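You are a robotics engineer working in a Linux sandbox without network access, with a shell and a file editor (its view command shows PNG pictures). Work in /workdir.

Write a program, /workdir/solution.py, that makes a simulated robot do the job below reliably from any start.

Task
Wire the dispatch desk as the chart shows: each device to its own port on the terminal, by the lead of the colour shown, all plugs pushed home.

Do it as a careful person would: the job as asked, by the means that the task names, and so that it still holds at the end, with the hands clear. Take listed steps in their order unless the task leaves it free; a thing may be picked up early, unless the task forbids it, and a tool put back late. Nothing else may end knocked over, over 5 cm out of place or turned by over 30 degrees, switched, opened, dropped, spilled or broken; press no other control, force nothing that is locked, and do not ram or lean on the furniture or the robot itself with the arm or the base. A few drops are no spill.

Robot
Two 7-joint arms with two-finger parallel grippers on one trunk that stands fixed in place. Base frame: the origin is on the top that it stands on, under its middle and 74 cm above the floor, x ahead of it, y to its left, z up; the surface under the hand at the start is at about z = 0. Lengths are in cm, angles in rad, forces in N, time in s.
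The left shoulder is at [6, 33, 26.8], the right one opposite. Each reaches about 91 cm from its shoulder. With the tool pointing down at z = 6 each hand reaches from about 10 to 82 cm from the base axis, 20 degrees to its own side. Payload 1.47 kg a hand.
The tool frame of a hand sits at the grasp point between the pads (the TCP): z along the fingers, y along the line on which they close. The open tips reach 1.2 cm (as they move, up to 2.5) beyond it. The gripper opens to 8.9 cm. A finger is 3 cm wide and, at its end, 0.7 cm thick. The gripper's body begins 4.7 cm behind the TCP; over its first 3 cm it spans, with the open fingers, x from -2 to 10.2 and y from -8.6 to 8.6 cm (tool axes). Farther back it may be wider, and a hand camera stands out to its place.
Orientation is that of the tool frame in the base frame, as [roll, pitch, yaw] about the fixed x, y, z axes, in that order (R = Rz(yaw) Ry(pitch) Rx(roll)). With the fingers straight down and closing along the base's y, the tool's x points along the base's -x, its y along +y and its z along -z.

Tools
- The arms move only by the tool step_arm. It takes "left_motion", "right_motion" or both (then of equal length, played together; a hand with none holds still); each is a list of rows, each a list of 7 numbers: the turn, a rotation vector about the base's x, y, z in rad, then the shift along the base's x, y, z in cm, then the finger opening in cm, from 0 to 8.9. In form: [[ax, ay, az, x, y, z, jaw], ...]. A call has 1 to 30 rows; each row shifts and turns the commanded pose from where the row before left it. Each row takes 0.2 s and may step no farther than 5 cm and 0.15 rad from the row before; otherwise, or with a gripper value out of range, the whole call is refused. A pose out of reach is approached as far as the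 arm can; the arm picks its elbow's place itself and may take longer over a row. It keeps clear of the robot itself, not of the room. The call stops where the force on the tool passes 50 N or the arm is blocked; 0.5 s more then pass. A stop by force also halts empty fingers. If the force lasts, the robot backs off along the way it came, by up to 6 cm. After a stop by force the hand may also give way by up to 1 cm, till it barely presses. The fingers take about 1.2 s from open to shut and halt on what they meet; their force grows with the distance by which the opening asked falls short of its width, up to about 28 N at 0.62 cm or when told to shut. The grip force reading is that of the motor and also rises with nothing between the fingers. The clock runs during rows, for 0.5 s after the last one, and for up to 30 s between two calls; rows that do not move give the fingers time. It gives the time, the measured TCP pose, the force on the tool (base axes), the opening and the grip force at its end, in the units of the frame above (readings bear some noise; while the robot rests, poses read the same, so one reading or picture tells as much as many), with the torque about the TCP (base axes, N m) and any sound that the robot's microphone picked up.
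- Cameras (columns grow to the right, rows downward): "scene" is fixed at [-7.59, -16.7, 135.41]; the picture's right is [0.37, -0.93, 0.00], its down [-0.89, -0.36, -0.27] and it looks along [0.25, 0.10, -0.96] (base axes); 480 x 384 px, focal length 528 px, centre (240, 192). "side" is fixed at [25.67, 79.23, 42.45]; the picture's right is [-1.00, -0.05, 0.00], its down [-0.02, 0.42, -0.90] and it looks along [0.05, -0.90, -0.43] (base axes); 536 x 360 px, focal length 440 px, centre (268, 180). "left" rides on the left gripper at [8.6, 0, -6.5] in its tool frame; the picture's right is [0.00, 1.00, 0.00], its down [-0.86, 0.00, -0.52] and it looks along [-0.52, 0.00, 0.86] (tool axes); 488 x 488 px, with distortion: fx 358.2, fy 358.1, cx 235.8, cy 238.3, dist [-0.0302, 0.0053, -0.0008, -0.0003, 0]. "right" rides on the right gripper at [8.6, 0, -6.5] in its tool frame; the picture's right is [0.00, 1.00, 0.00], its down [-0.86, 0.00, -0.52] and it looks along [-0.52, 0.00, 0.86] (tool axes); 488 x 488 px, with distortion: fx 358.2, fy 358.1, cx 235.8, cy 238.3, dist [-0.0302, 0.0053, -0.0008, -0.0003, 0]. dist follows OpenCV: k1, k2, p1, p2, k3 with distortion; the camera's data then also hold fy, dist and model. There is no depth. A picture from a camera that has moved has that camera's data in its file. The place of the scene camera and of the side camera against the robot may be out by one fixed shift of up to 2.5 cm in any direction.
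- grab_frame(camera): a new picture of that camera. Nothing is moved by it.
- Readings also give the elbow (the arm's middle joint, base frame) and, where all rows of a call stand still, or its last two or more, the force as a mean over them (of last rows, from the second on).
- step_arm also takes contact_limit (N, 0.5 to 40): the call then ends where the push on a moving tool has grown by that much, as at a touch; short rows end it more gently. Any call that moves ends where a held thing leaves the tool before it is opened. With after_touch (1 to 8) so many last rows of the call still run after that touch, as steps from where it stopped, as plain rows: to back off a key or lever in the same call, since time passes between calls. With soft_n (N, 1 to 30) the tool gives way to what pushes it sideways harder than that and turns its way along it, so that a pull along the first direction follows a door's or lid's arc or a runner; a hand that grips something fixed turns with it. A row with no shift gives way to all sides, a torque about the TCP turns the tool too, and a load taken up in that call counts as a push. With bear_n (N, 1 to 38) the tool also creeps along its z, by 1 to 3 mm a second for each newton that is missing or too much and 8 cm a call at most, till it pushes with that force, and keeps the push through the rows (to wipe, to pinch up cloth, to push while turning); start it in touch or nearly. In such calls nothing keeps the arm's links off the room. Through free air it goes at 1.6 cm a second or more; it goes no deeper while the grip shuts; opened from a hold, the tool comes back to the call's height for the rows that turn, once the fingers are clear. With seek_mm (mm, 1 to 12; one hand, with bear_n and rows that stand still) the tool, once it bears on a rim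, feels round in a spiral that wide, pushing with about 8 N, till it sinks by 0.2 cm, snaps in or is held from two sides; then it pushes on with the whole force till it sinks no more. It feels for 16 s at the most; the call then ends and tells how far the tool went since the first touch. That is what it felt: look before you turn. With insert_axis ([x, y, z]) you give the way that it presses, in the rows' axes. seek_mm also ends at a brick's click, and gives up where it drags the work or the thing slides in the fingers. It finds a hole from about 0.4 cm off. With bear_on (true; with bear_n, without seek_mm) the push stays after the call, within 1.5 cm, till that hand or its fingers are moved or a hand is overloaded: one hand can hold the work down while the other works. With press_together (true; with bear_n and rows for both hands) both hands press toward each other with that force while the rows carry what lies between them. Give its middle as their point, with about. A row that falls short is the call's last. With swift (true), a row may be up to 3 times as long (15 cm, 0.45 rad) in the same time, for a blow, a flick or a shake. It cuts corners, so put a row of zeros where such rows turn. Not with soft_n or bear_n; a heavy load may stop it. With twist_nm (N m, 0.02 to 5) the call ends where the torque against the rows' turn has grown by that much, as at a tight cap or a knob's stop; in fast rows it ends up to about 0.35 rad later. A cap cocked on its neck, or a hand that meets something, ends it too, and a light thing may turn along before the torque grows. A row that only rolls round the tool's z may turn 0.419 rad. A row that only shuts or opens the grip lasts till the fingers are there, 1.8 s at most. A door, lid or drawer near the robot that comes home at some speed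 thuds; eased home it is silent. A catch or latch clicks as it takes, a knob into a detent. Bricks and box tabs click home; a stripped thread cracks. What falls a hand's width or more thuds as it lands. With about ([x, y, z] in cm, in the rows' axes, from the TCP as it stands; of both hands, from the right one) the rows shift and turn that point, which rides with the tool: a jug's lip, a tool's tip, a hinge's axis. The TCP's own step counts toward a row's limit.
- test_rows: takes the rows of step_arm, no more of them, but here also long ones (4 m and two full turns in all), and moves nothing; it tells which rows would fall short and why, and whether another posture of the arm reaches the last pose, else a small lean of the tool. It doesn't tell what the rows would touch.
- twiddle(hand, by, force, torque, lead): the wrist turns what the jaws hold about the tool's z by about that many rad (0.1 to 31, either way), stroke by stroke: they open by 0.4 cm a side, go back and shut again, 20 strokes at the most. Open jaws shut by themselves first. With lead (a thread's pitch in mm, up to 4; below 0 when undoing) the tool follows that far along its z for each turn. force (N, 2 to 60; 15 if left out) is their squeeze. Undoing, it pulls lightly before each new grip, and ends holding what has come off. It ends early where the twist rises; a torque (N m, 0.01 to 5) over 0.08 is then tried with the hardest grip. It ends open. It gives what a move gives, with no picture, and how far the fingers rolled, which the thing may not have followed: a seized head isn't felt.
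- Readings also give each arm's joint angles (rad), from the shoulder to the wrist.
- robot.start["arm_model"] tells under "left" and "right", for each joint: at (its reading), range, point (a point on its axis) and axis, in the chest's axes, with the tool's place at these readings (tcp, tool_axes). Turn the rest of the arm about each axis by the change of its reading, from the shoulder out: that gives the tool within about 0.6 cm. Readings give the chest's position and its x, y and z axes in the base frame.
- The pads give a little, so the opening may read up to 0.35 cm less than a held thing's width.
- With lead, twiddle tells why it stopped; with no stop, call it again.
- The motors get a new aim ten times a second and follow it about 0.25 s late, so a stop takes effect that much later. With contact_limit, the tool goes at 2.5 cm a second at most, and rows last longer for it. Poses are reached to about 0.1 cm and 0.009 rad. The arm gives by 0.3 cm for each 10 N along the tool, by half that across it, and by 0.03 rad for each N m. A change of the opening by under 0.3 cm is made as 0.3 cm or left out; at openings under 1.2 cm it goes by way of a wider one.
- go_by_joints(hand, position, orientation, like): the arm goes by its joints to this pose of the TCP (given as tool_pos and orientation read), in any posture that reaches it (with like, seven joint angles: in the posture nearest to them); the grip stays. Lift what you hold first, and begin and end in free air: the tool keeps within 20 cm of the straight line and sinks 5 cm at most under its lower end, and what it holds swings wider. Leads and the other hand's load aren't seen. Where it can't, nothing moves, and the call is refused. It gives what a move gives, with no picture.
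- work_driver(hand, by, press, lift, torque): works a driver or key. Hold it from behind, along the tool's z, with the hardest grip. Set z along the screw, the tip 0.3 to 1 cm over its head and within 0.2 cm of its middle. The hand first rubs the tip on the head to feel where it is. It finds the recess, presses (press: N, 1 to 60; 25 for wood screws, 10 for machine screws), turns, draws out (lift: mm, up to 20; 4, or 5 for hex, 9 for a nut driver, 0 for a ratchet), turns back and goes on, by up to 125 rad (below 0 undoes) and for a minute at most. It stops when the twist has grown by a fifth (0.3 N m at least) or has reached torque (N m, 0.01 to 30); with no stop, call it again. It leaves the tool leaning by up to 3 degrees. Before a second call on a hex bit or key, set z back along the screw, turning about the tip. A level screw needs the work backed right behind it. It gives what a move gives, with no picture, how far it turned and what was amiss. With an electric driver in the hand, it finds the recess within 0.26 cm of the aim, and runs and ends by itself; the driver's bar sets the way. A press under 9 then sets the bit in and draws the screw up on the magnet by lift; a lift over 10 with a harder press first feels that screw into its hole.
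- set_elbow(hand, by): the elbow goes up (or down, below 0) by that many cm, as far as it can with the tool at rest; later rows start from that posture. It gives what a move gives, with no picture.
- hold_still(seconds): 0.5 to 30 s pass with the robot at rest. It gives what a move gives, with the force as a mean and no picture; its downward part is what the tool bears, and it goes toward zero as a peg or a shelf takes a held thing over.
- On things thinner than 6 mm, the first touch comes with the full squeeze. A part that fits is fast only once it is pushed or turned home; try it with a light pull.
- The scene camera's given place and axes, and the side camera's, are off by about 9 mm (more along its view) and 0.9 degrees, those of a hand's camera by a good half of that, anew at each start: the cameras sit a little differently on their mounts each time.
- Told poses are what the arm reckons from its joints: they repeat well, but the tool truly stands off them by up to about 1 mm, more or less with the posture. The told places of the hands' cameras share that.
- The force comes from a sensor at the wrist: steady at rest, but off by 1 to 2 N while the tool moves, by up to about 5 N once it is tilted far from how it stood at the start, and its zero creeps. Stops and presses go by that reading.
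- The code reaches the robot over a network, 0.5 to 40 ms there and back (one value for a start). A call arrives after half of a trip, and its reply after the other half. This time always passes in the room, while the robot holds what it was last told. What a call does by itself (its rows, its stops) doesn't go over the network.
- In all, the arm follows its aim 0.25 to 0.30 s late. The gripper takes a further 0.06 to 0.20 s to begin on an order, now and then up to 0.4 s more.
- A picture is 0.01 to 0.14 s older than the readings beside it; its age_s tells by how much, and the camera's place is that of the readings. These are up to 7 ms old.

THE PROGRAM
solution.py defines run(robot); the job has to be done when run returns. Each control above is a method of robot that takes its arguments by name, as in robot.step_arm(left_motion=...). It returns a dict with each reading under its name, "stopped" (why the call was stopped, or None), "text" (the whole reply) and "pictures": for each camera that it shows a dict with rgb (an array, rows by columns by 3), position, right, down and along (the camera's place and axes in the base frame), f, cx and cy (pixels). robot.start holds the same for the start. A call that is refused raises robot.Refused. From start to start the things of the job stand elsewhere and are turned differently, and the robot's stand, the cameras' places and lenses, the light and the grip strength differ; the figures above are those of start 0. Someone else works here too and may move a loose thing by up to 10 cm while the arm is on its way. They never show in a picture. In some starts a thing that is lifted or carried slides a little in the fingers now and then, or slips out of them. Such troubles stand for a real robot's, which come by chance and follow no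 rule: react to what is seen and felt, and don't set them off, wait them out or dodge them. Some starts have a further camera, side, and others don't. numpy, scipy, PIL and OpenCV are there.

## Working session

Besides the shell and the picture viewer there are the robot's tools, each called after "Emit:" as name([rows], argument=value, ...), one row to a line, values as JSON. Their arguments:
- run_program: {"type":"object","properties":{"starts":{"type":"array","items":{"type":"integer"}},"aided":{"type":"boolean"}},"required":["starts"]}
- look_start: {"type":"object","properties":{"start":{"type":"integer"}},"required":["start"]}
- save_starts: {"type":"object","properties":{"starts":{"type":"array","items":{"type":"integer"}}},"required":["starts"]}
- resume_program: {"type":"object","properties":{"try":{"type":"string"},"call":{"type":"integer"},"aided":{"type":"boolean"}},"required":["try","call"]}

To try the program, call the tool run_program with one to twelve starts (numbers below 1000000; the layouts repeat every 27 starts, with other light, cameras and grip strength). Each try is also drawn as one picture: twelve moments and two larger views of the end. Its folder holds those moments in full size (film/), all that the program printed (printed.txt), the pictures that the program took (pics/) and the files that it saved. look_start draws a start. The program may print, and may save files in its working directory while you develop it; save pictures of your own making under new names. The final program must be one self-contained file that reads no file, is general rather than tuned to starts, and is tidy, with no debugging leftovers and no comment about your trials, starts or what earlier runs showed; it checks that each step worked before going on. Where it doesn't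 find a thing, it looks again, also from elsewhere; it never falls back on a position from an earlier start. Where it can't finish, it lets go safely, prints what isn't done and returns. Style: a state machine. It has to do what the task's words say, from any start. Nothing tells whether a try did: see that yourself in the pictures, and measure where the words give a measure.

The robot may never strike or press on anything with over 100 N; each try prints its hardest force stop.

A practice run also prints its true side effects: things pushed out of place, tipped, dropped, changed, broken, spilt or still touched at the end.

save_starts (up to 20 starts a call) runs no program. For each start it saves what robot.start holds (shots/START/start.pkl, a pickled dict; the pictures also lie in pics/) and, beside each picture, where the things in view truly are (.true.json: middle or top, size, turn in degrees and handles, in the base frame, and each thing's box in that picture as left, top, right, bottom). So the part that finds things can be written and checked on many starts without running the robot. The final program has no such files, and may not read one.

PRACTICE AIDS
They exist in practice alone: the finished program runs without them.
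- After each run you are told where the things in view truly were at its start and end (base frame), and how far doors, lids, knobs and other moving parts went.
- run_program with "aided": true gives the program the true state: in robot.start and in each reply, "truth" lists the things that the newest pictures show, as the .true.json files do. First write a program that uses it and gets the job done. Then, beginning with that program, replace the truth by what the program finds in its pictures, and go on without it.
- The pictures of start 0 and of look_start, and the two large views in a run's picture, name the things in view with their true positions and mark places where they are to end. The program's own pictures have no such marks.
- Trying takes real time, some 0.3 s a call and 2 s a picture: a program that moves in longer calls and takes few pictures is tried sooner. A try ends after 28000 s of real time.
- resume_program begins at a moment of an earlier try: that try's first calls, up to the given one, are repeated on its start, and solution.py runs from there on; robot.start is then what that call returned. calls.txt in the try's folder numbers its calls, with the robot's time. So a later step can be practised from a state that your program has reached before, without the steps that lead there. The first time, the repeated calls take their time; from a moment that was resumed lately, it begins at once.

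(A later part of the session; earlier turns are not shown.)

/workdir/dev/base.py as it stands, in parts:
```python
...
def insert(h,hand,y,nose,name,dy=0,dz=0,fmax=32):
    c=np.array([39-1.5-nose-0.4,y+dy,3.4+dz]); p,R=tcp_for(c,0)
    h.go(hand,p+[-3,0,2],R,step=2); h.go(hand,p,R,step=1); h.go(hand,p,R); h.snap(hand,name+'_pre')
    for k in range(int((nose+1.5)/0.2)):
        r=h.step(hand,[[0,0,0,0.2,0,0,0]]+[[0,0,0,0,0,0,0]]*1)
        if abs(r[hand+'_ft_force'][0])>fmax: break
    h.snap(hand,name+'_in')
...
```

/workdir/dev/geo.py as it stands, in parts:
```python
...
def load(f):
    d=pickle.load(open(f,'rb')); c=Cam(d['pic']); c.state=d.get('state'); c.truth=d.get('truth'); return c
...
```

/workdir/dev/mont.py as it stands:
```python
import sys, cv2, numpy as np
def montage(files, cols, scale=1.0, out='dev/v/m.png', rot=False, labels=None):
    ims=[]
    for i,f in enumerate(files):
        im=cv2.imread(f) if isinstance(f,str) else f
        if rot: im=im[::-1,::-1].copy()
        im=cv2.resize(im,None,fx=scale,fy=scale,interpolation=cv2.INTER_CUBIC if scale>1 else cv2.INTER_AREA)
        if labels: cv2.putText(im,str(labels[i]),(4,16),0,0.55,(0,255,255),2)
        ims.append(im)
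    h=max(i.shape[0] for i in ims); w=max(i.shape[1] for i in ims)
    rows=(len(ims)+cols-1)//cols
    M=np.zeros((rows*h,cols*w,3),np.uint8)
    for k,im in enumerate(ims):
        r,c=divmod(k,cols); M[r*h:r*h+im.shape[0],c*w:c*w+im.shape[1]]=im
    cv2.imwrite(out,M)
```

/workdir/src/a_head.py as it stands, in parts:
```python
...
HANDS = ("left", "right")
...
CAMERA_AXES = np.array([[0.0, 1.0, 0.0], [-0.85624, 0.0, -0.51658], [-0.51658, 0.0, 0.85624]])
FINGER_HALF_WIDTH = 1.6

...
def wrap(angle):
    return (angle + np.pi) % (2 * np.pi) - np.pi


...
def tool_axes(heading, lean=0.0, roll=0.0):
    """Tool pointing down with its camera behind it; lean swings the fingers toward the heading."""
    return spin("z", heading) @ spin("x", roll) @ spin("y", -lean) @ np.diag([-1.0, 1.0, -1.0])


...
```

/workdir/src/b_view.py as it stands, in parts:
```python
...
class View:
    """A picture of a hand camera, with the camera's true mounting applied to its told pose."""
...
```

View /workdir/dev/v/m.png

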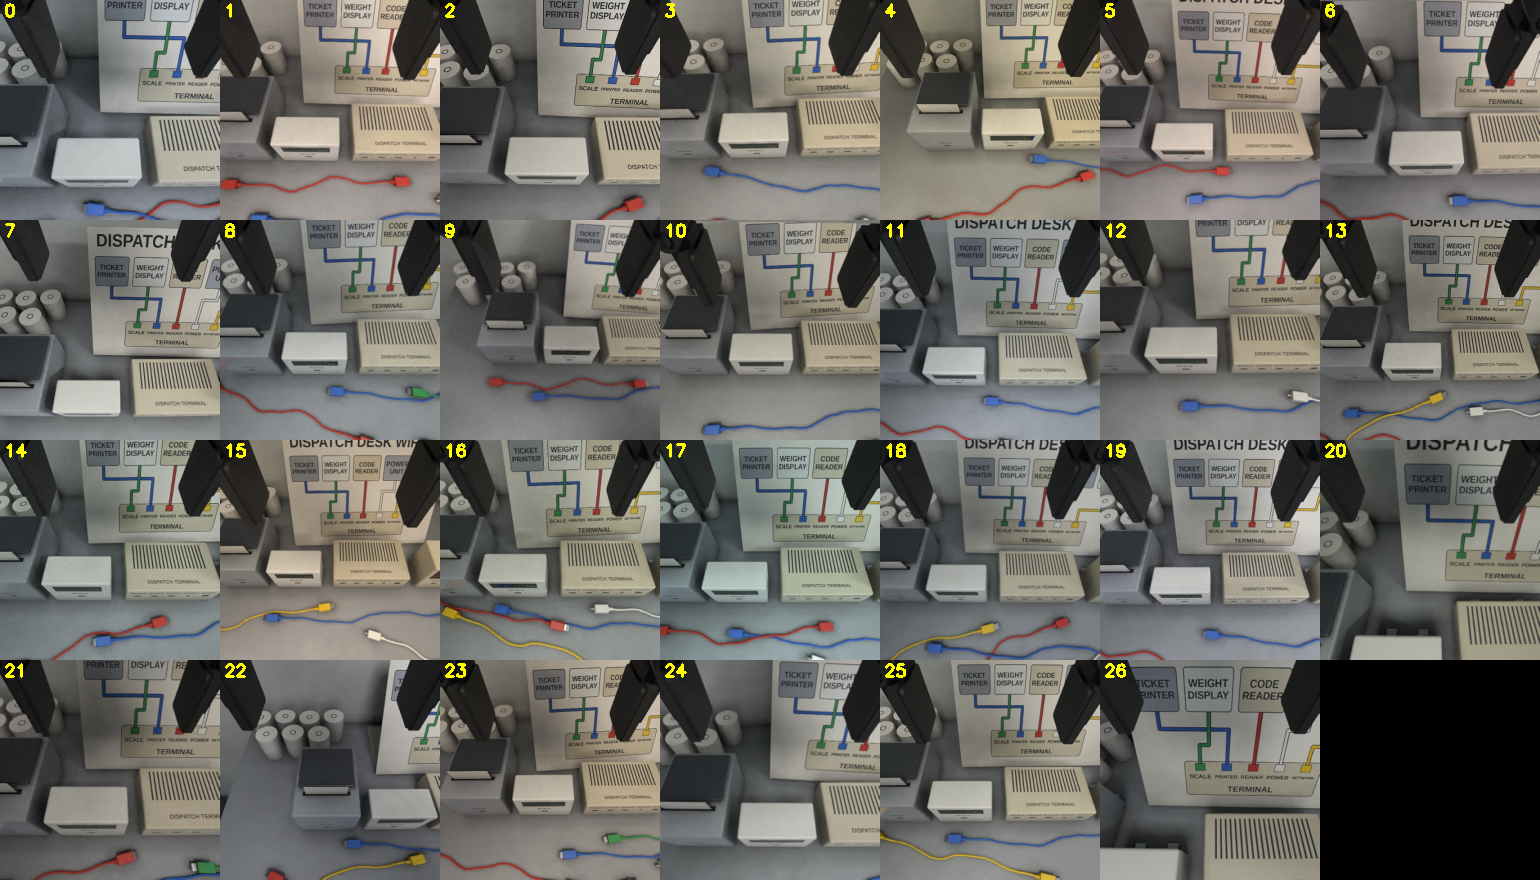

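```bash
cd /workdir && python3 -c "
import pickle,numpy as np
for i in range(27):
    s=pickle.load(open(f'shots/{i}/start.pkl','rb'))
    p=s['pictures']
    print(i,s['left_tool_pos'],s['right_tool_pos'],np.round(s['left_orientation'],2),'side',np.round(p['side']['position']) if 'side' in p else None,'scene',np.round(p['scene']['position']), s['chest position'])
s=pickle.load(open('shots/0/start.pkl','rb')); import json; print(json.dumps(s['arm_model']['left'])); print(list(s.keys()))
"; grep -h -i -B1 -A3 "test_rows\|fall short" runs/00[5-6]_start0/*.txt | cut -c1-600 | head -20
```

```text
0 [44.1, 14.0, 26.64] [42.28, -18.83, 30.59] [-3.14  0.   -3.14] side [26. 79. 42.] scene [ -8. -17. 135.] [-0.0, 0.0, 26.79]
1 [37.12, 12.5, 31.45] [38.98, -24.86, 33.35] [ 3.14  0.   -3.14] side [ 21. -98.  39.] scene [ -0. -28. 108.] [0.0, -0.01, 26.8]
2 [43.39, 15.98, 28.02] [34.11, -19.26, 33.97] [ 3.14 -0.    3.14] side [-1. 81. 51.] scene [ 13.   2. 110.] [0.01, 0.02, 26.81]
3 [36.52, 14.18, 30.94] [35.47, -16.63, 31.94] [-3.14  0.   -3.14] side [  1. -84.  38.] scene [ -1.  -6. 108.] [0.01, 0.0, 26.8]
4 [34.49, 30.88, 33.29] [38.73, -5.94, 29.71] [ 3.14  0.   -3.14] side [21. 96. 51.] scene [ -3.  19. 109.] [0.0, -0.0, 26.8]
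5 [37.61, 10.87, 34.65] [36.09, -15.2, 33.64] [-3.14  0.    3.14] side [-3. 82. 52.] scene [  9.  -7. 112.] [0.03, 0.02, 26.79]
6 [41.01, 21.39, 29.2] [36.58, -14.09, 31.6] [ 3.14 -0.   -3.14] side [ 9. 90. 51.] scene [ -7.   2. 107.] [-0.0, -0.0, 26.79]
7 [46.24, 2.44, 36.12] [37.33, -48.12, 33.01] [-3.14  0.    3.14] side [22. 75. 32.] scene [-15.  13. 136.] [-0.01, 0.0, 26.8]
8 [36.92, 13.03, 31.47] [36.25, -14.81, 35.17] [ 3.14 -0.   -3.14] side [ 3. 86. 42.] scene [ 14. -84.  52.] [-0.0, -0.0, 26.81]
9 [33.38, 40.74, 34.8] [38.96, 4.11, 32.24] [3.14 0.   3.14] side [ 11. 105.  58.] scene [  7.   9. 113.] [0.01, 0.0, 26.79]
10 [36.42, 14.44, 31.61] [35.93, -15.52, 34.85] [-3.14  0.   -3.14] side [ -1. -87.  37.] scene [17. 89. 37.] [0.0, -0.01, 26.8]
11 [38.2, 8.58, 34.86] [34.97, -17.61, 32.72] [ 3.14  0.   -3.14] side [  5. -96.  39.] scene [ -9.   2. 110.] [0.01, -0.02, 26.8]
12 [37.52, 11.15, 29.57] [36.26, -14.75, 35.57] [-3.14 -0.   -3.14] side [  2. -81.  55.] scene [ -7.   5. 105.] [0.0, 0.01, 26.8]
13 [37.21, 12.36, 34.88] [34.7, -18.37, 33.03] [-3.14  0.   -3.14] side [  31. -122.   58.] scene [  8.  -2. 112.] [0.01, -0.01, 26.78]
14 [37.87, 10.03, 30.65] [42.87, -17.44, 28.5] [ 3.14  0.   -3.14] side [26. 79. 51.] scene [-8.  0. 75.] [0.01, -0.01, 26.79]
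15 [31.88, 3.08, 37.14] [41.24, -26.97, 31.8] [-3.14  0.   -3.14] side [ 24. -87.  50.] scene [  1. -24. 105.] [0.01, 0.0, 26.8]
16 [38.02, 9.53, 30.38] [35.4, -16.74, 33.99] [ 3.14  0.   -3.14] side [ 4. 89. 37.] scene [ 16. -75.  68.] [0.01, -0.01, 26.79]
17 [38.1, 9.08, 33.4] [40.74, -22.04, 32.14] [-3.14  0.    3.14] side [ -6. -90.  54.] scene [ -2.  -1. 106.] [-0.0, -0.0, 26.81]
18 [37.98, 9.56, 34.89] [40.02, -23.23, 27.68] [-3.14  0.   -3.14] side [  0. -82.  46.] scene [ -2.  -4. 108.] [-0.02, 0.0, 26.81]
19 [37.81, 10.08, 35.09] [43.53, -25.97, 32.92] [ 3.14 -0.   -3.14] side [ 30. -91.  38.] scene [-16. -45.  90.] [0.01, -0.01, 26.81]
20 [51.32, 2.29, 29.32] [40.43, -49.64, 29.84] [3.14 0.   3.14] side [-19. -97.  41.] scene [ 13.   7. 106.] [0.01, 0.02, 26.79]
21 [42.67, 17.96, 26.85] [42.68, -17.94, 30.36] [ 3.14  0.   -3.14] side [ 14. -84.  49.] scene [  5. -25. 106.] [0.01, 0.01, 26.78]
22 [39.66, 50.4, 33.64] [45.76, 6.63, 27.38] [-3.14  0.   -3.14] side [ 19. 111.  54.] scene [ -2.   1. 108.] [0.0, -0.01, 26.79]
23 [36.06, 15.14, 32.82] [44.88, -20.1, 27.12] [-3.14 -0.   -3.14] side [-1. 87. 47.] scene [ 16. -92.  41.] [0.01, 0.01, 26.8]
24 [42.98, 17.26, 30.3] [41.21, -21.05, 31.92] [-3.14  0.   -3.14] side [27. 85. 49.] scene [  6. -17. 104.] [-0.01, -0.0, 26.79]
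25 [37.73, 10.56, 32.46] [34.48, -18.62, 34.97] [ 3.14  0.   -3.14] side [ 20. -84.  53.] scene [-8. -1. 76.] [-0.0, 0.01, 26.79]
26 [50.59, -3.73, 27.91] [21.9, -69.75, 27.77] [-3.14  0.    3.14] side [  35. -109.   50.] scene [16. 66. 50.] [0.0, 0.01, 26.82]
{"at": [0.69918, -0.17349, -0.22061, 2.11185, -0.04049, 1.19904, -2.64522], "range": [[-3.05433, 3.05433], [-2.02458, 2.05949], [-3.05433, 3.05433], [-0.05236, 3.15905], [-3.05433, 3.05433], [-1.65806, 3.10669], [-3.05433, 3.05433]], "point": [[6.0, 33.0, 0.0], [6.0, 33.0, 0.0], [2.13, 36.25, 28.86], [6.73, 33.89, 29.75], [37.41, 17.62, 24.53], [37.41, 17.62, 24.53], [44.1, 14.0, 14.83]], "axis": [[0.0, 0.0, -1.0], [0.6436, 0.7654, 0.0], [0.1321, -0.1111, -0.985], [0.4629, 0.8856, -0.0378], [-0.8193, 0.4438, 0.363], [0.4763, 0.8793, 0.0], [-0.0001, 0.0001, 1.0]], "slides": [false, false, false, false, false, false, false], "tcp": [44.1, 14.0, -0.15], "tool_axes": [[-1.0, 0.0, -0.0001], [0.0, 1.0, -0.0001], [0.0001, -0.0001, -1.0]]}
['stopped', 'text', 'clock', 'left_tool_pos', 'left_orientation', 'left_ft_force', 'left_ft_torque', 'left_gripper_width', 'left_grasp_force', 'left_joint angles', 'left_elbow', 'right_tool_pos', 'right_orientation', 'right_ft_force', 'right_ft_torque', 'right_gripper_width', 'right_grasp_force', 'right_joint angles', 'right_elbow', 'chest position', 'chest axes', 'pictures', 'arm_model']
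```

```bash
cd /workdir && cat > src/c_rig.py <<'EOF'


# --------------------------------------------------------------------------------------- arms

def pose(place, heading, lean=0.0, roll=0.0):
    """A pose of a tool as one vector: x, y, z, heading, lean, roll."""
    return np.r_[place, heading, lean, roll]


def moved(start, x=0.0, y=0.0, z=0.0):
    return start + [x, y, z, 0, 0, 0]


class Rig:
    """The two arms: keeps track of what they were told, moves them and takes their pictures."""

    def __init__(self, robot):
        self.robot = robot
        self.reading = robot.start
        self.aim = {hand: np.zeros(6) for hand in HANDS}
        self.aim = {hand: self.measured(hand) for hand in HANDS}
        self.jaw = {hand: min(self.opening(hand), JAW_WIDE) for hand in HANDS}
        self.mount = {hand: np.zeros(6) for hand in HANDS}
        self.heard = ""

    def measured(self, hand):
        axes = Rotation.from_euler("xyz", self.reading[hand + "_orientation"]).as_matrix()
        heading, roll, dip = Rotation.from_matrix(axes @ tool_axes(0.0).T).as_euler("ZXY")
        near = self.aim[hand][3]
        return pose(self.reading[hand + "_tool_pos"], near + wrap(heading - near), -dip, roll)

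    def opening(self, hand):
        return self.reading[hand + "_gripper_width"]

    def force(self, hand):
        return np.array(self.reading[hand + "_ft_force"], float)

    def look(self, hand):
        picture = self.robot.grab_frame(camera=hand)["pictures"][hand]
        return View(picture, self.mount[hand], self.opening(hand))

    def steps(self, hand, path, stride, turn):
        """The poses along a path from the hand's aim, at most stride and turn apart."""
        poses = [self.aim[hand]]
        for goal in path:
            gap = goal - poses[-1]
            count = max(np.linalg.norm(gap[:3]) / stride, np.abs(gap[3:]).sum() / turn, 1)
            poses.extend(np.linspace(poses[-1], goal, int(np.ceil(count)) + 1)[1:])
        return poses

    def rows(self, hand, poses):
        rows = []
        for before, after in zip(poses, poses[1:]):
            turn = Rotation.from_matrix(tool_axes(*after[3:]) @ tool_axes(*before[3:]).T).as_rotvec()
            rows.append([*turn.tolist(), *(after - before)[:3].tolist(), float(self.jaw[hand])])
        return rows

    def reaches(self, hand, path):
        """Whether the arm can follow the whole path from where it stands."""
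        rows = self.rows(hand, self.steps(hand, path, 400.0, 1.0))
        try:
            return "short" not in self.robot.test_rows(**{hand + "_motion": rows})["text"]
        except self.robot.Refused:
            return False

    def move(self, paths, stride=4.0, **options):
        """Play a path of poses for one hand or both; returns why it was stopped, or None."""
        poses = {hand: self.steps(hand, path, stride, 0.13) for hand, path in paths.items()}
        length = max(len(steps) for steps in poses.values())
        for steps in poses.values():
            steps.extend([steps[-1]] * (length - len(steps)))
        for first in range(0, length - 1, 30):
            parts = {hand: steps[first:first + 31] for hand, steps in poses.items()}
            motions = {hand + "_motion": self.rows(hand, part) for hand, part in parts.items()}
            self.reading = self.robot.step_arm(**motions, **options)
            self.heard += self.reading["text"]
            stopped = self.reading["stopped"]
            if "out of reach" in self.reading["text"] or "would meet" in self.reading["text"]:
                stopped = stopped or "out of reach"
            for hand, part in parts.items():
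                self.aim[hand] = part[-1]
                if stopped or "bear_n" in options:
                    self.aim[hand] = self.measured(hand)
            if stopped:
                return stopped
        return None

    def wait(self, hand, rows, **options):
        return self.move({hand: [self.aim[hand]] * rows}, **options)

    def set_jaw(self, hand, opening):
        self.jaw[hand] = opening
        return self.wait(hand, 1)
EOF
sed -i 's/^FINGER_HALF_WIDTH = 1.6/FINGER_HALF_WIDTH = 1.6\nJAW_WIDE = 8.9/' src/a_head.py
cat > dev/build.py <<'EOF'
"""build.py [extra files...]: concatenates src/*.py and the given dev files into solution.py"""
import sys, glob
files = sorted(glob.glob('/workdir/src/*.py')) + sys.argv[1:]
open('/workdir/solution.py', 'w').write(''.join(open(f).read() for f in files))
EOF
cat > dev/x_log.py <<'EOF'


# ---- development logging
import pickle, time
LOG = open('log.txt', 'w', buffering=1)
np.set_printoptions(precision=2, suppress=True, linewidth=200)
def log(*a): print(*a, file=LOG)
class Spy:
    def __init__(s, robot):
        s._r = robot; s.start = robot.start; s.Refused = robot.Refused; s.n = 0; s.last = robot.start; s.tag = ''; s.calls = 0
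    def grab_frame(s, camera):
        r = s._r.grab_frame(camera=camera); s.calls += 1
        pic = dict(r['pictures'][camera])
        name = f'p{s.n:03d}_{camera}{"_" + s.tag if s.tag else ""}'; s.n += 1
        rgb = pic.pop('rgb'); pic['png'] = cv2.imencode('.png', np.asarray(rgb)[..., ::-1])[1]
        pickle.dump(dict(pic=pic, state={k: v for k, v in s.last.items() if k not in ('pictures', 'truth')}, truth=r.get('truth')), open(name + '.pkl', 'wb'))
        log('   pic', name)
        return r
    def test_rows(s, **kw):
        s.calls += 1
        return s._r.test_rows(**kw)
    def __getattr__(s, name):
        f = getattr(s._r, name)
        def call(**kw):
            t = time.time(); l = s.last = f(**kw); s.calls += 1
            hands = [h for h in HANDS if h + '_motion' in kw or kw.get('hand') == h]
            opts = {k: v for k, v in kw.items() if 'motion' not in k}
            for h in hands:
                ax = Rotation.from_euler('xyz', l[h + '_orientation']).as_matrix()
                hd, rl, dp = Rotation.from_matrix(ax @ tool_axes(0.0).T).as_euler('ZXY', degrees=True)
                log(f"   #{s.calls} [{l['clock']}] {name if name != 'step_arm' else ''}{h[0]} {l[h+'_tool_pos']} h{hd:.1f} l{-dp:.1f} r{rl:.1f} F{l[h+'_ft_force']} w{l[h+'_gripper_width']} q{np.round(l[h+'_joint angles'],1).tolist()} {opts or ''} {l['stopped'] or ''} ({time.time()-t:.0f}s)")
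            extra = [t for t in l['text'].split('\n') if t.strip() and not t.startswith(('clock', 'left_', 'right_', 'chest', 'left joints', 'right joints'))]
            if extra: log('       ', extra)
            return l
        return call
EOF
cat > dev/x_collect.py <<'EOF'


def run(robot):
    robot = Spy(robot)
    rig = Rig(robot)
    R = np.radians
    rig.move({h: [pose([*rig.aim[h][:2], 32], 0)] for h in HANDS})
    for h in HANDS: rig.jaw[h] = 6.5
    # fronts
    for k, y in enumerate((20, 33, 46, 59)):
        goal = {'left': pose([32, 72 - y - 7, 15], R(max(0, (72 - y - 7 - 33) * 0.8)), R(15)), 'right': pose([32, -y + 13, 15], -R(max(0, (y - 13 - 33) * 0.8)), R(15))}
        rig.move({h: ([moved(goal[h], z=15)] if k == 0 else []) + [goal[h]] for h in HANDS})
        robot.tag = 'front'
        for h in HANDS: rig.look(h)
    for h in HANDS: rig.jaw[h] = 8.9
    # chart
    rig.move({'left': [pose([32, 6, 28], 0, R(15)), pose([40, 12, 30], 0, R(35))], 'right': [pose([32, -46, 28], -R(10), R(15))]})
    robot.tag = 'chart'; rig.look('left')
    rig.move({'left': [pose([40, -8, 30], 0, R(35))]})
    rig.look('left')
    robot.tag = 'top'
    for yl, yr in ((11, -55), (33, -33), (55, -11)):
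        rig.move({'left': [pose([26, yl, 27], R(max(0, yl - 30)), R(-17))], 'right': [pose([26, yr, 27], -R(max(0, -yr - 30)), R(-17))]})
        for h in HANDS: rig.look(h)
    rig.move({'left': [pose([28, 42, 28], R(30))], 'right': [pose([28, -42, 28], -R(30))]})
    for path in ([pose([20, 0, 3], R(90), R(8))], [pose([20, 30, 20], R(90), R(8)), pose([14, 30, 3], R(90), R(8))], [pose([30, 50, 3], R(0), R(8))], [pose([30, 0, 3], R(-90), R(8))], [pose([30, -40, 3], R(0), R(8))]):
        t = time.time(); r = robot.test_rows(left_motion=rig.rows('left', rig.steps('left', path, 400, 1.0)))
        log(time.time() - t, r)
EOF
python3 dev/build.py dev/x_log.py dev/x_collect.py && python3 -c "import solution"; rm -f log.txt
```

```text
(no output)
```

Emit:
run_program(starts=[0], aided=true)

```text
start 0: the program ran to its end; ended at 25 s after 32 calls; force stops 0; side effects: none; picture: runs/008_start0/film.png
truly, at the start (base frame, cm): blue lead middle [33.5, -5.5, 0.5]; blue plug middle [35.4, 17.7, 0.8], turned -6.0 degrees; blue plug middle [30.3, -28.5, 0.8], turned 171.0 degrees; green lead middle [17.1, -25.1, 0.3]; green plug middle [14.7, -7.3, 0.8], turned 8.0 degrees; green plug middle [19.5, -42.9, 0.8], turned -172.0 degrees; red lead middle [34.5, 8.3, 0.3]; red plug middle [32.4, 26.0, 0.8], turned 6.0 degrees; red plug middle [36.4, -9.5, 0.8], turned -175.0 degrees; white lead middle [32.3, -16.5, 0.3]; white plug middle [31.5, 2.5, 0.8], turned -6.0 degrees; white plug middle [32.6, -35.4, 0.8], turned 170.0 degrees; yellow lead middle [21.5, 15.0, 0.3]; yellow plug middle [22.7, 34.6, 0.8], turned -4.0 degrees; yellow plug middle [20.2, -4.6, 0.8], turned 176.0 degrees; wiring chart middle [64.2, -3.5, 13.3], turned -92.0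 degrees
truly, at the end (base frame, cm): blue lead middle [33.5, -5.5, 0.5]; blue plug middle [35.4, 17.7, 0.8], turned -6.0 degrees; blue plug middle [30.3, -28.5, 0.8], turned 171.0 degrees; green lead middle [17.1, -25.1, 0.3]; green plug middle [14.7, -7.3, 0.8], turned 8.0 degrees; green plug middle [19.5, -42.9, 0.8], turned -172.0 degrees; red lead middle [34.5, 8.3, 0.3]; red plug middle [32.4, 26.0, 0.8], turned 6.0 degrees; red plug middle [36.4, -9.5, 0.8], turned -175.0 degrees; white lead middle [32.3, -16.5, 0.3]; white plug middle [31.5, 2.5, 0.8], turned -6.0 degrees; white plug middle [32.6, -35.4, 0.8], turned 170.0 degrees; yellow lead middle [21.5, 15.0, 0.3]; yellow plug middle [22.7, 34.6, 0.8], turned -4.0 degrees; yellow plug middle [20.2, -4.6, 0.8], turned 176.0 degrees; ticket roll middle [62.5, 41.0, 4.0], turned -90.0 degrees
```

```bash
cd /workdir && cut -c1-420 runs/008_start0/log.txt; cat > dev/ld.py <<'EOF'
import sys, glob, pickle, numpy as np, cv2, importlib.util
sys.path.insert(0,'/workdir/dev')
from mont import montage
def lib(extra=()):
    import types
    m = types.ModuleType('S'); sys.modules['S']=m
    src=''.join(open(f).read() for f in sorted(glob.glob('/workdir/src/*.py'))+list(extra))
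    open('/tmp/S_lib.py','w').write(src)
    exec(compile(src,'/tmp/S_lib.py','exec'),m.__dict__)
    return m
def rec(f):
    d=pickle.load(open(f,'rb')); p=d['pic']
    if 'png' in p: p['rgb']=cv2.imdecode(p['png'],1)[...,::-1].copy()
    d['hand']='left' if '_left' in f else 'right' if '_right' in f else None
    return d
def bgr(f): return rec(f)['pic']['rgb'][...,::-1].copy()
def view(S,f,mount=None):
    d=rec(f); h=d['hand']
    v=S.View(d['pic'],np.zeros(6) if mount is None else mount[h],d['state'][h+'_gripper_width']); v.hand=h; v.truth=d.get('truth'); v.name=f.split('/')[-1][:-4]
    return v
def show(files,cols=4,scale=0.75,out='/workdir/dev/v/m.png'):
    montage([bgr(f) for f in files],cols,scale,out,rot=True,labels=[f.split('/')[-1][:-4] for f in files])
EOF
python3 -c "
import sys; sys.path.insert(0,'dev')
from ld import *
show(sorted(glob.glob('runs/008_start0/p*.pkl')),4,0.78)"
```

```text
   #1 [1.0] l [44.04, 14.01, 32.04] h0.0 l-0.0 r-0.0 F[0.0, 0.0, -0.3] w8.88 q[0.7, -0.2, -0.2, 2.0, -0.0, 1.4, -2.6]   (1s)
   #1 [1.0] r [42.27, -18.84, 31.97] h-0.0 l0.1 r-0.0 F[0.0, -0.1, 0.3] w8.88 q[1.4, -0.5, -0.8, 2.1, -0.4, 1.4, -2.4]   (1s)
   #2 [4.2] l [32.02, 44.94, 15.02] h9.4 l14.9 r-0.0 F[0.1, 0.2, 0.1] w6.48 q[0.3, -1.1, -0.9, 2.9, -0.9, 1.0, -2.8]   (4s)
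   #2 [4.2] r [31.99, -7.0, 15.02] h-0.1 l15.1 r-0.1 F[-0.2, 0.0, 0.0] w6.48 q[1.4, -0.4, -0.5, 2.7, -0.6, 0.7, -1.8]   (4s)
   pic p000_left_front
   pic p001_right_front
   #5 [5.6] l [32.03, 31.95, 15.01] h-0.1 l15.2 r0.1 F[0.0, 0.2, 0.1] w6.48 q[0.5, -1.1, -0.6, 3.0, -0.7, 0.9, -2.6]   (2s)
   #5 [5.6] r [31.93, -20.01, 14.97] h-0.0 l15.1 r0.1 F[0.0, -0.1, 0.4] w6.48 q[1.1, -0.9, -0.6, 2.9, -0.8, 0.9, -2.0]   (2s)
   pic p002_left_front
   pic p003_right_front
   #8 [7.8] l [32.09, 19.09, 14.99] h-0.0 l15.2 r-0.1 F[0.1, 0.0, -0.2] w6.48 q[0.9, -0.7, -0.3, 2.9, -0.6, 0.8, -2.2]   (3s)
   #8 [7.8] r [32.01, -33.01, 15.0] h-0.0 l15.1 r-0.1 F[-0.2, 0.1, -0.1] w6.48 q[0.7, -1.2, -0.8, 3.0, -0.9, 1.1, -2.5]   (3s)
   pic p004_left_front
   pic p005_right_front
   #11 [10.0] l [32.09, 6.02, 15.01] h-0.0 l15.2 r-0.1 F[-0.1, 0.1, -0.2] w6.48 q[1.1, -0.3, -0.2, 2.6, -0.4, 0.7, -1.9]   (3s)
   #11 [10.0] r [32.05, -45.96, 14.99] h-10.3 l15.0 r0.3 F[-0.2, 0.2, 0.2] w6.48 q[0.5, -1.3, -1.0, 2.9, -1.1, 1.2, -2.7]   (3s)
   pic p006_left_front
   pic p007_right_front
   #14 [12.9] l [40.09, 11.97, 30.06] h-0.1 l35.0 r-0.0 F[-0.1, 0.2, -0.4] w8.88 q[0.9, -0.6, -0.2, 2.6, -0.7, 0.8, -2.0]   (4s)
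   #14 [12.9] r [32.0, -46.02, 28.01] h-9.9 l14.8 r-0.1 F[-0.5, -0.1, 0.1] w8.88 q[0.6, -1.3, -0.7, 2.6, -0.8, 1.5, -2.7]   (4s)
   pic p008_left_chart
   #16 [15.3] l [40.09, -7.95, 30.03] h-0.1 l35.0 r-0.0 F[-0.2, 0.3, -0.4] w8.88 q[1.0, -0.0, 0.0, 2.0, -0.7, 0.9, -1.7]   (3s)
   pic p009_left_chart
   #18 [17.3] l [26.02, 10.96, 27.09] h-0.2 l-16.6 r-0.3 F[-0.2, 0.0, 0.0] w8.88 q[1.0, -0.5, -0.3, 2.3, 0.1, 1.5, -2.4]   (3s)
   #18 [17.3] r [25.96, -55.08, 27.01] h-25.1 l-16.9 r0.2 F[0.2, -0.2, 0.0] w8.88 q[0.6, -0.9, -1.0, 2.2, -0.6, 1.8, -2.8]   (3s)
   pic p010_left_top
   pic p011_right_top
   #21 [19.9] l [26.13, 32.87, 27.08] h3.2 l-16.8 r-0.0 F[0.0, 0.2, -0.2] w8.88 q[0.7, -0.9, -0.5, 2.5, -0.3, 1.7, -2.7]   (3s)
   #21 [19.9] r [25.95, -33.04, 26.96] h-3.1 l-17.2 r0.2 F[0.1, -0.6, 0.3] w8.88 q[0.8, -0.9, -0.6, 2.5, -0.3, 1.7, -2.6]   (3s)
   pic p012_left_top
   pic p013_right_top
   #24 [21.7] l [26.06, 55.03, 27.03] h24.9 l-17.2 r0.1 F[0.1, 0.2, -0.3] w8.88 q[0.6, -0.8, -1.0, 2.2, -0.6, 1.8, -2.9]   (3s)
   #24 [21.7] r [25.96, -10.94, 26.99] h0.1 l-17.2 r-0.1 F[0.4, 0.1, 0.2] w8.88 q[1.1, -0.5, -0.4, 2.3, 0.1, 1.5, -2.3]   (3s)
   pic p014_left_top
   pic p015_right_top
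   #27 [24.8] l [28.06, 41.94, 28.02] h30.2 l-0.2 r-0.2 F[-0.2, 0.0, -0.2] w8.88 q[0.5, -1.1, -0.5, 2.5, -0.5, 1.6, -2.4]   (4s)
   #27 [24.8] r [27.97, -42.07, 27.95] h-30.2 l-0.1 r0.2 F[0.0, 0.3, -0.2] w8.88 q[0.6, -1.1, -0.6, 2.5, -0.5, 1.6, -2.4]   (4s)
0.17162775993347168 {'stopped': None, 'text': 'every row is in reach', 'every row is in reach': '', 'truth': [{'name': 'blue lead', 'centre': [33.5, -5.5, 0.5], 'corners': [[30.7, -26.2, 0.8], [30.7, -26.2, 0.8], [35.2, 15.5, 0.9], [35.2, 15.5, 0.9]], 'top_z': 0.9}, {'name': 'blue plug', 'centre': [35.4, 17.7, 0.8], 'size': [1.7, 1.6, 4.9], 'yaw': -6.0, 'tilt': 89, 'foot_top_z': [0.0, 1.7]}, {'name': 'blue plug', 'ce
0.32443785667419434 {'stopped': None, 'text': "left hand would fall short: row 2, 3 (row 2: the arm would meet the robot's body; short by 1.9 cm and 0.122 rad; no clear posture reaches the last pose from here)", 'left hand would fall short': "row 2, 3 (row 2: the arm would meet the robot's body; short by 1.9 cm and 0.122 rad; no clear posture reaches the last pose from here)", 'truth': [{'name': 'blue lead', 'centre'
0.14291691780090332 {'stopped': None, 'text': 'every row is in reach', 'every row is in reach': '', 'truth': [{'name': 'blue lead', 'centre': [33.5, -5.5, 0.5], 'corners': [[30.7, -26.2, 0.8], [30.7, -26.2, 0.8], [35.2, 15.5, 0.9], [35.2, 15.5, 0.9]], 'top_z': 0.9}, {'name': 'blue plug', 'centre': [35.4, 17.7, 0.8], 'size': [1.7, 1.6, 4.9], 'yaw': -6.0, 'tilt': 89, 'foot_top_z': [0.0, 1.7]}, {'name': 'blue plug', 'ce
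0.1539475917816162 {'stopped': None, 'text': 'every row is in reach', 'every row is in reach': '', 'truth': [{'name': 'blue lead', 'centre': [33.5, -5.5, 0.5], 'corners': [[30.7, -26.2, 0.8], [30.7, -26.2, 0.8], [35.2, 15.5, 0.9], [35.2, 15.5, 0.9]], 'top_z': 0.9}, {'name': 'blue plug', 'centre': [35.4, 17.7, 0.8], 'size': [1.7, 1.6, 4.9], 'yaw': -6.0, 'tilt': 89, 'foot_top_z': [0.0, 1.7]}, {'name': 'blue plug', 'cen
0.7593050003051758 {'stopped': None, 'text': 'left hand would fall short: row 1 (row 1: the arm would meet the other arm; short by 7.0 cm and 0.052 rad; no clear posture reaches the last pose from here; it does with the tool turned by [-0.524, 0.0, -0.07] rad about the base axes)', 'left hand would fall short': 'row 1 (row 1: the arm would meet the other arm; short by 7.0 cm and 0.052 rad; no clear posture reaches th
```

View /workdir/dev/v/m.png

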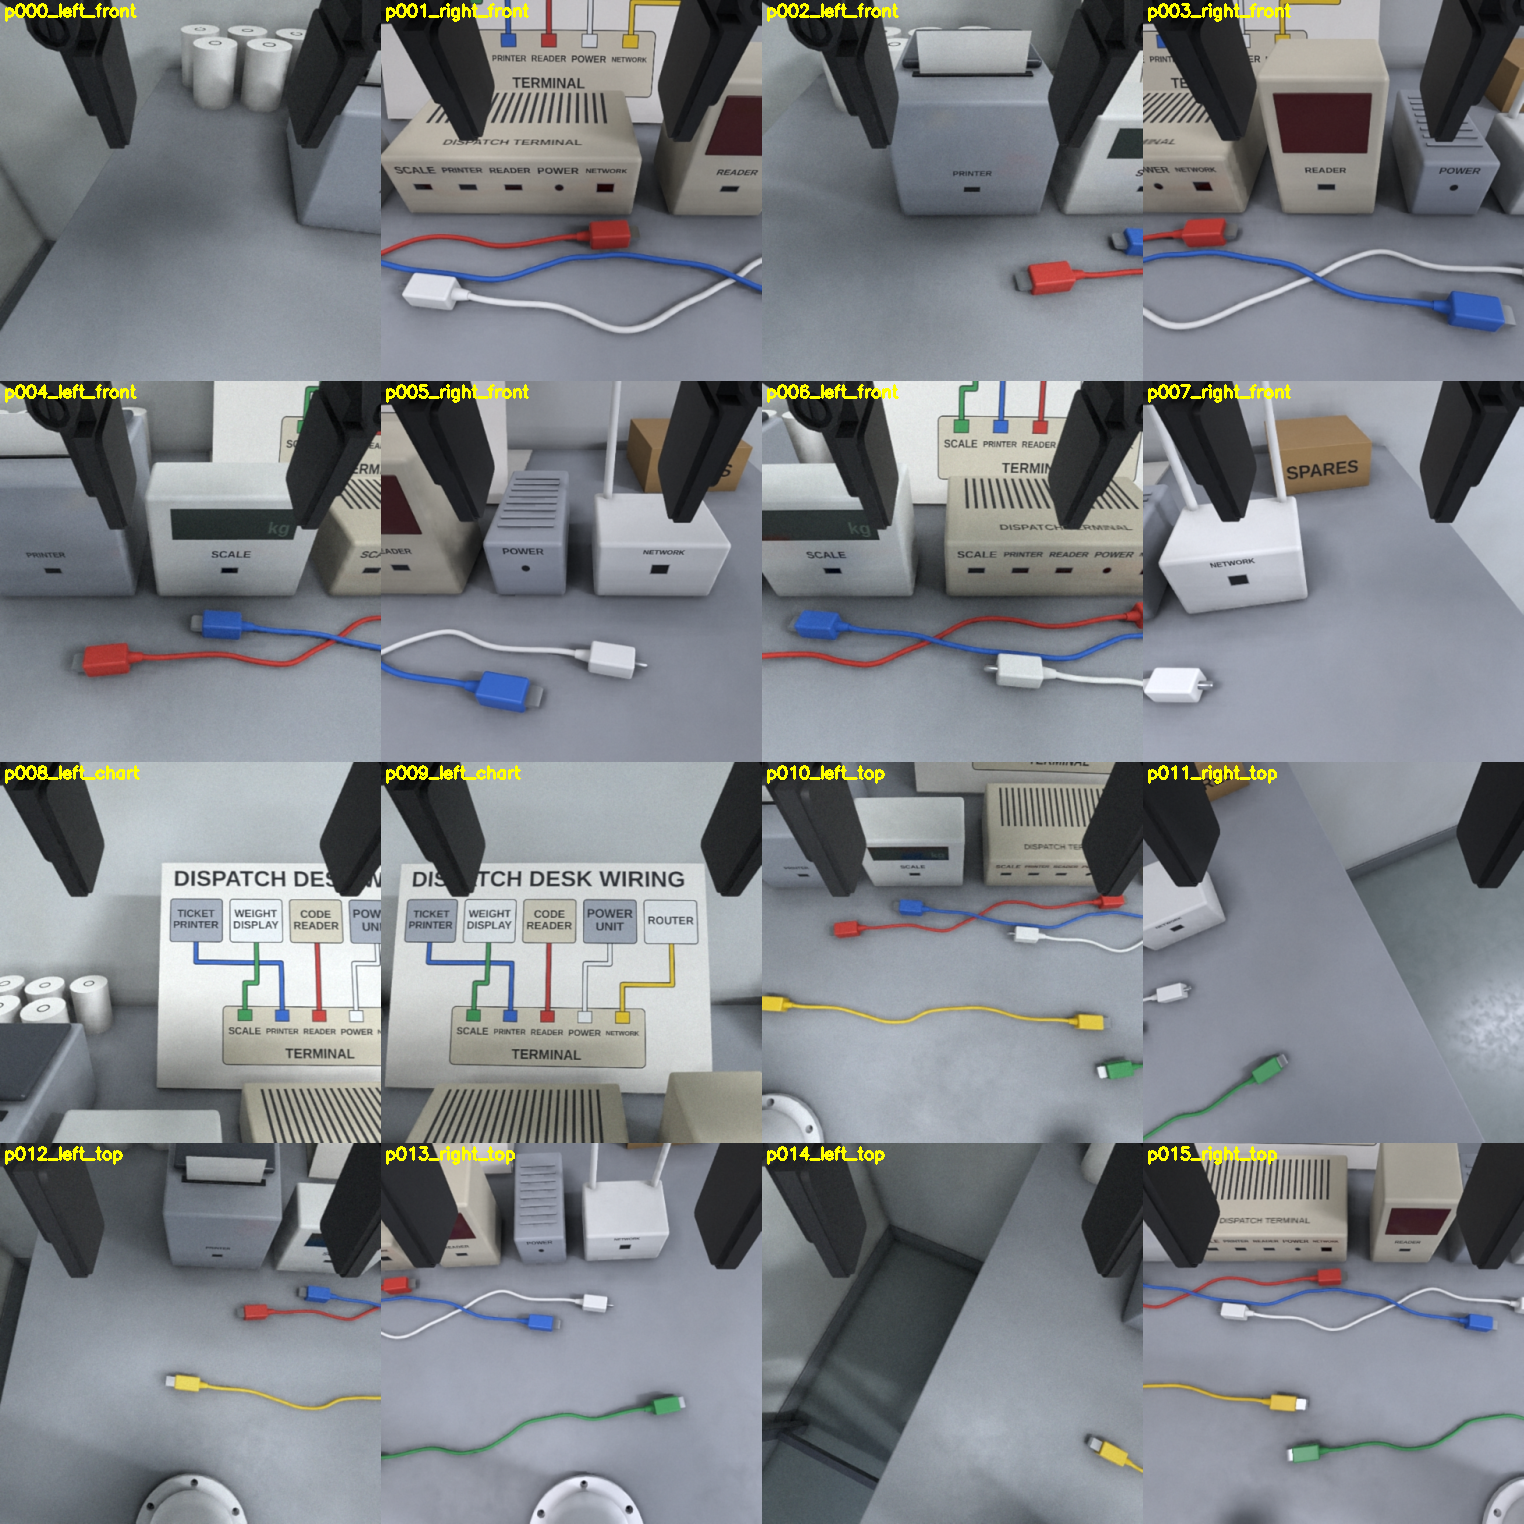

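```bash
cd /workdir && cat > dev/x_collect.py <<'EOF'


def run(robot):
    y0 = [t for t in robot.start['truth'] if t['name'] == 'wiring chart'][0]['centre'][1]
    robot = Spy(robot)
    rig = Rig(robot)
    R = np.radians
    def out(y, rate): return np.sign(y) * R(max(0, abs(y) - 33) * rate)
    rig.move({h: [pose([*rig.aim[h][:2], 32], 0)] for h in HANDS})
    for h in HANDS: rig.jaw[h] = 6.5
    for k, y in enumerate((54, 42, 30, 18, 6)):
        goal = {h: pose([33, yy, 15], out(yy, 0.8), R(15)) for h, yy in (('left', y), ('right', y - 60))}
        rig.move({h: ([moved(goal[h], z=15)] if k == 0 else []) + [goal[h]] for h in HANDS})
        robot.tag = 'front'
        for h in HANDS: rig.look(h)
    for h in HANDS: rig.jaw[h] = 8.9
    rig.move({'left': [moved(rig.aim['left'], z=13), pose([39, y0, 30], 0, R(33))], 'right': [moved(rig.aim['right'], z=13)]})
    robot.tag = 'chart'; rig.look('left')
    robot.tag = 'top'
    for y in (9, 27, 45):
        rig.move({h: [pose([26, yy, 27], out(yy, 0.9), R(-17))] for h, yy in (('left', y0 + y), ('right', y0 + y - 54))})
        for h in HANDS: rig.look(h)
EOF
python3 dev/build.py dev/x_log.py dev/x_collect.py
```

```text
(no output)
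```

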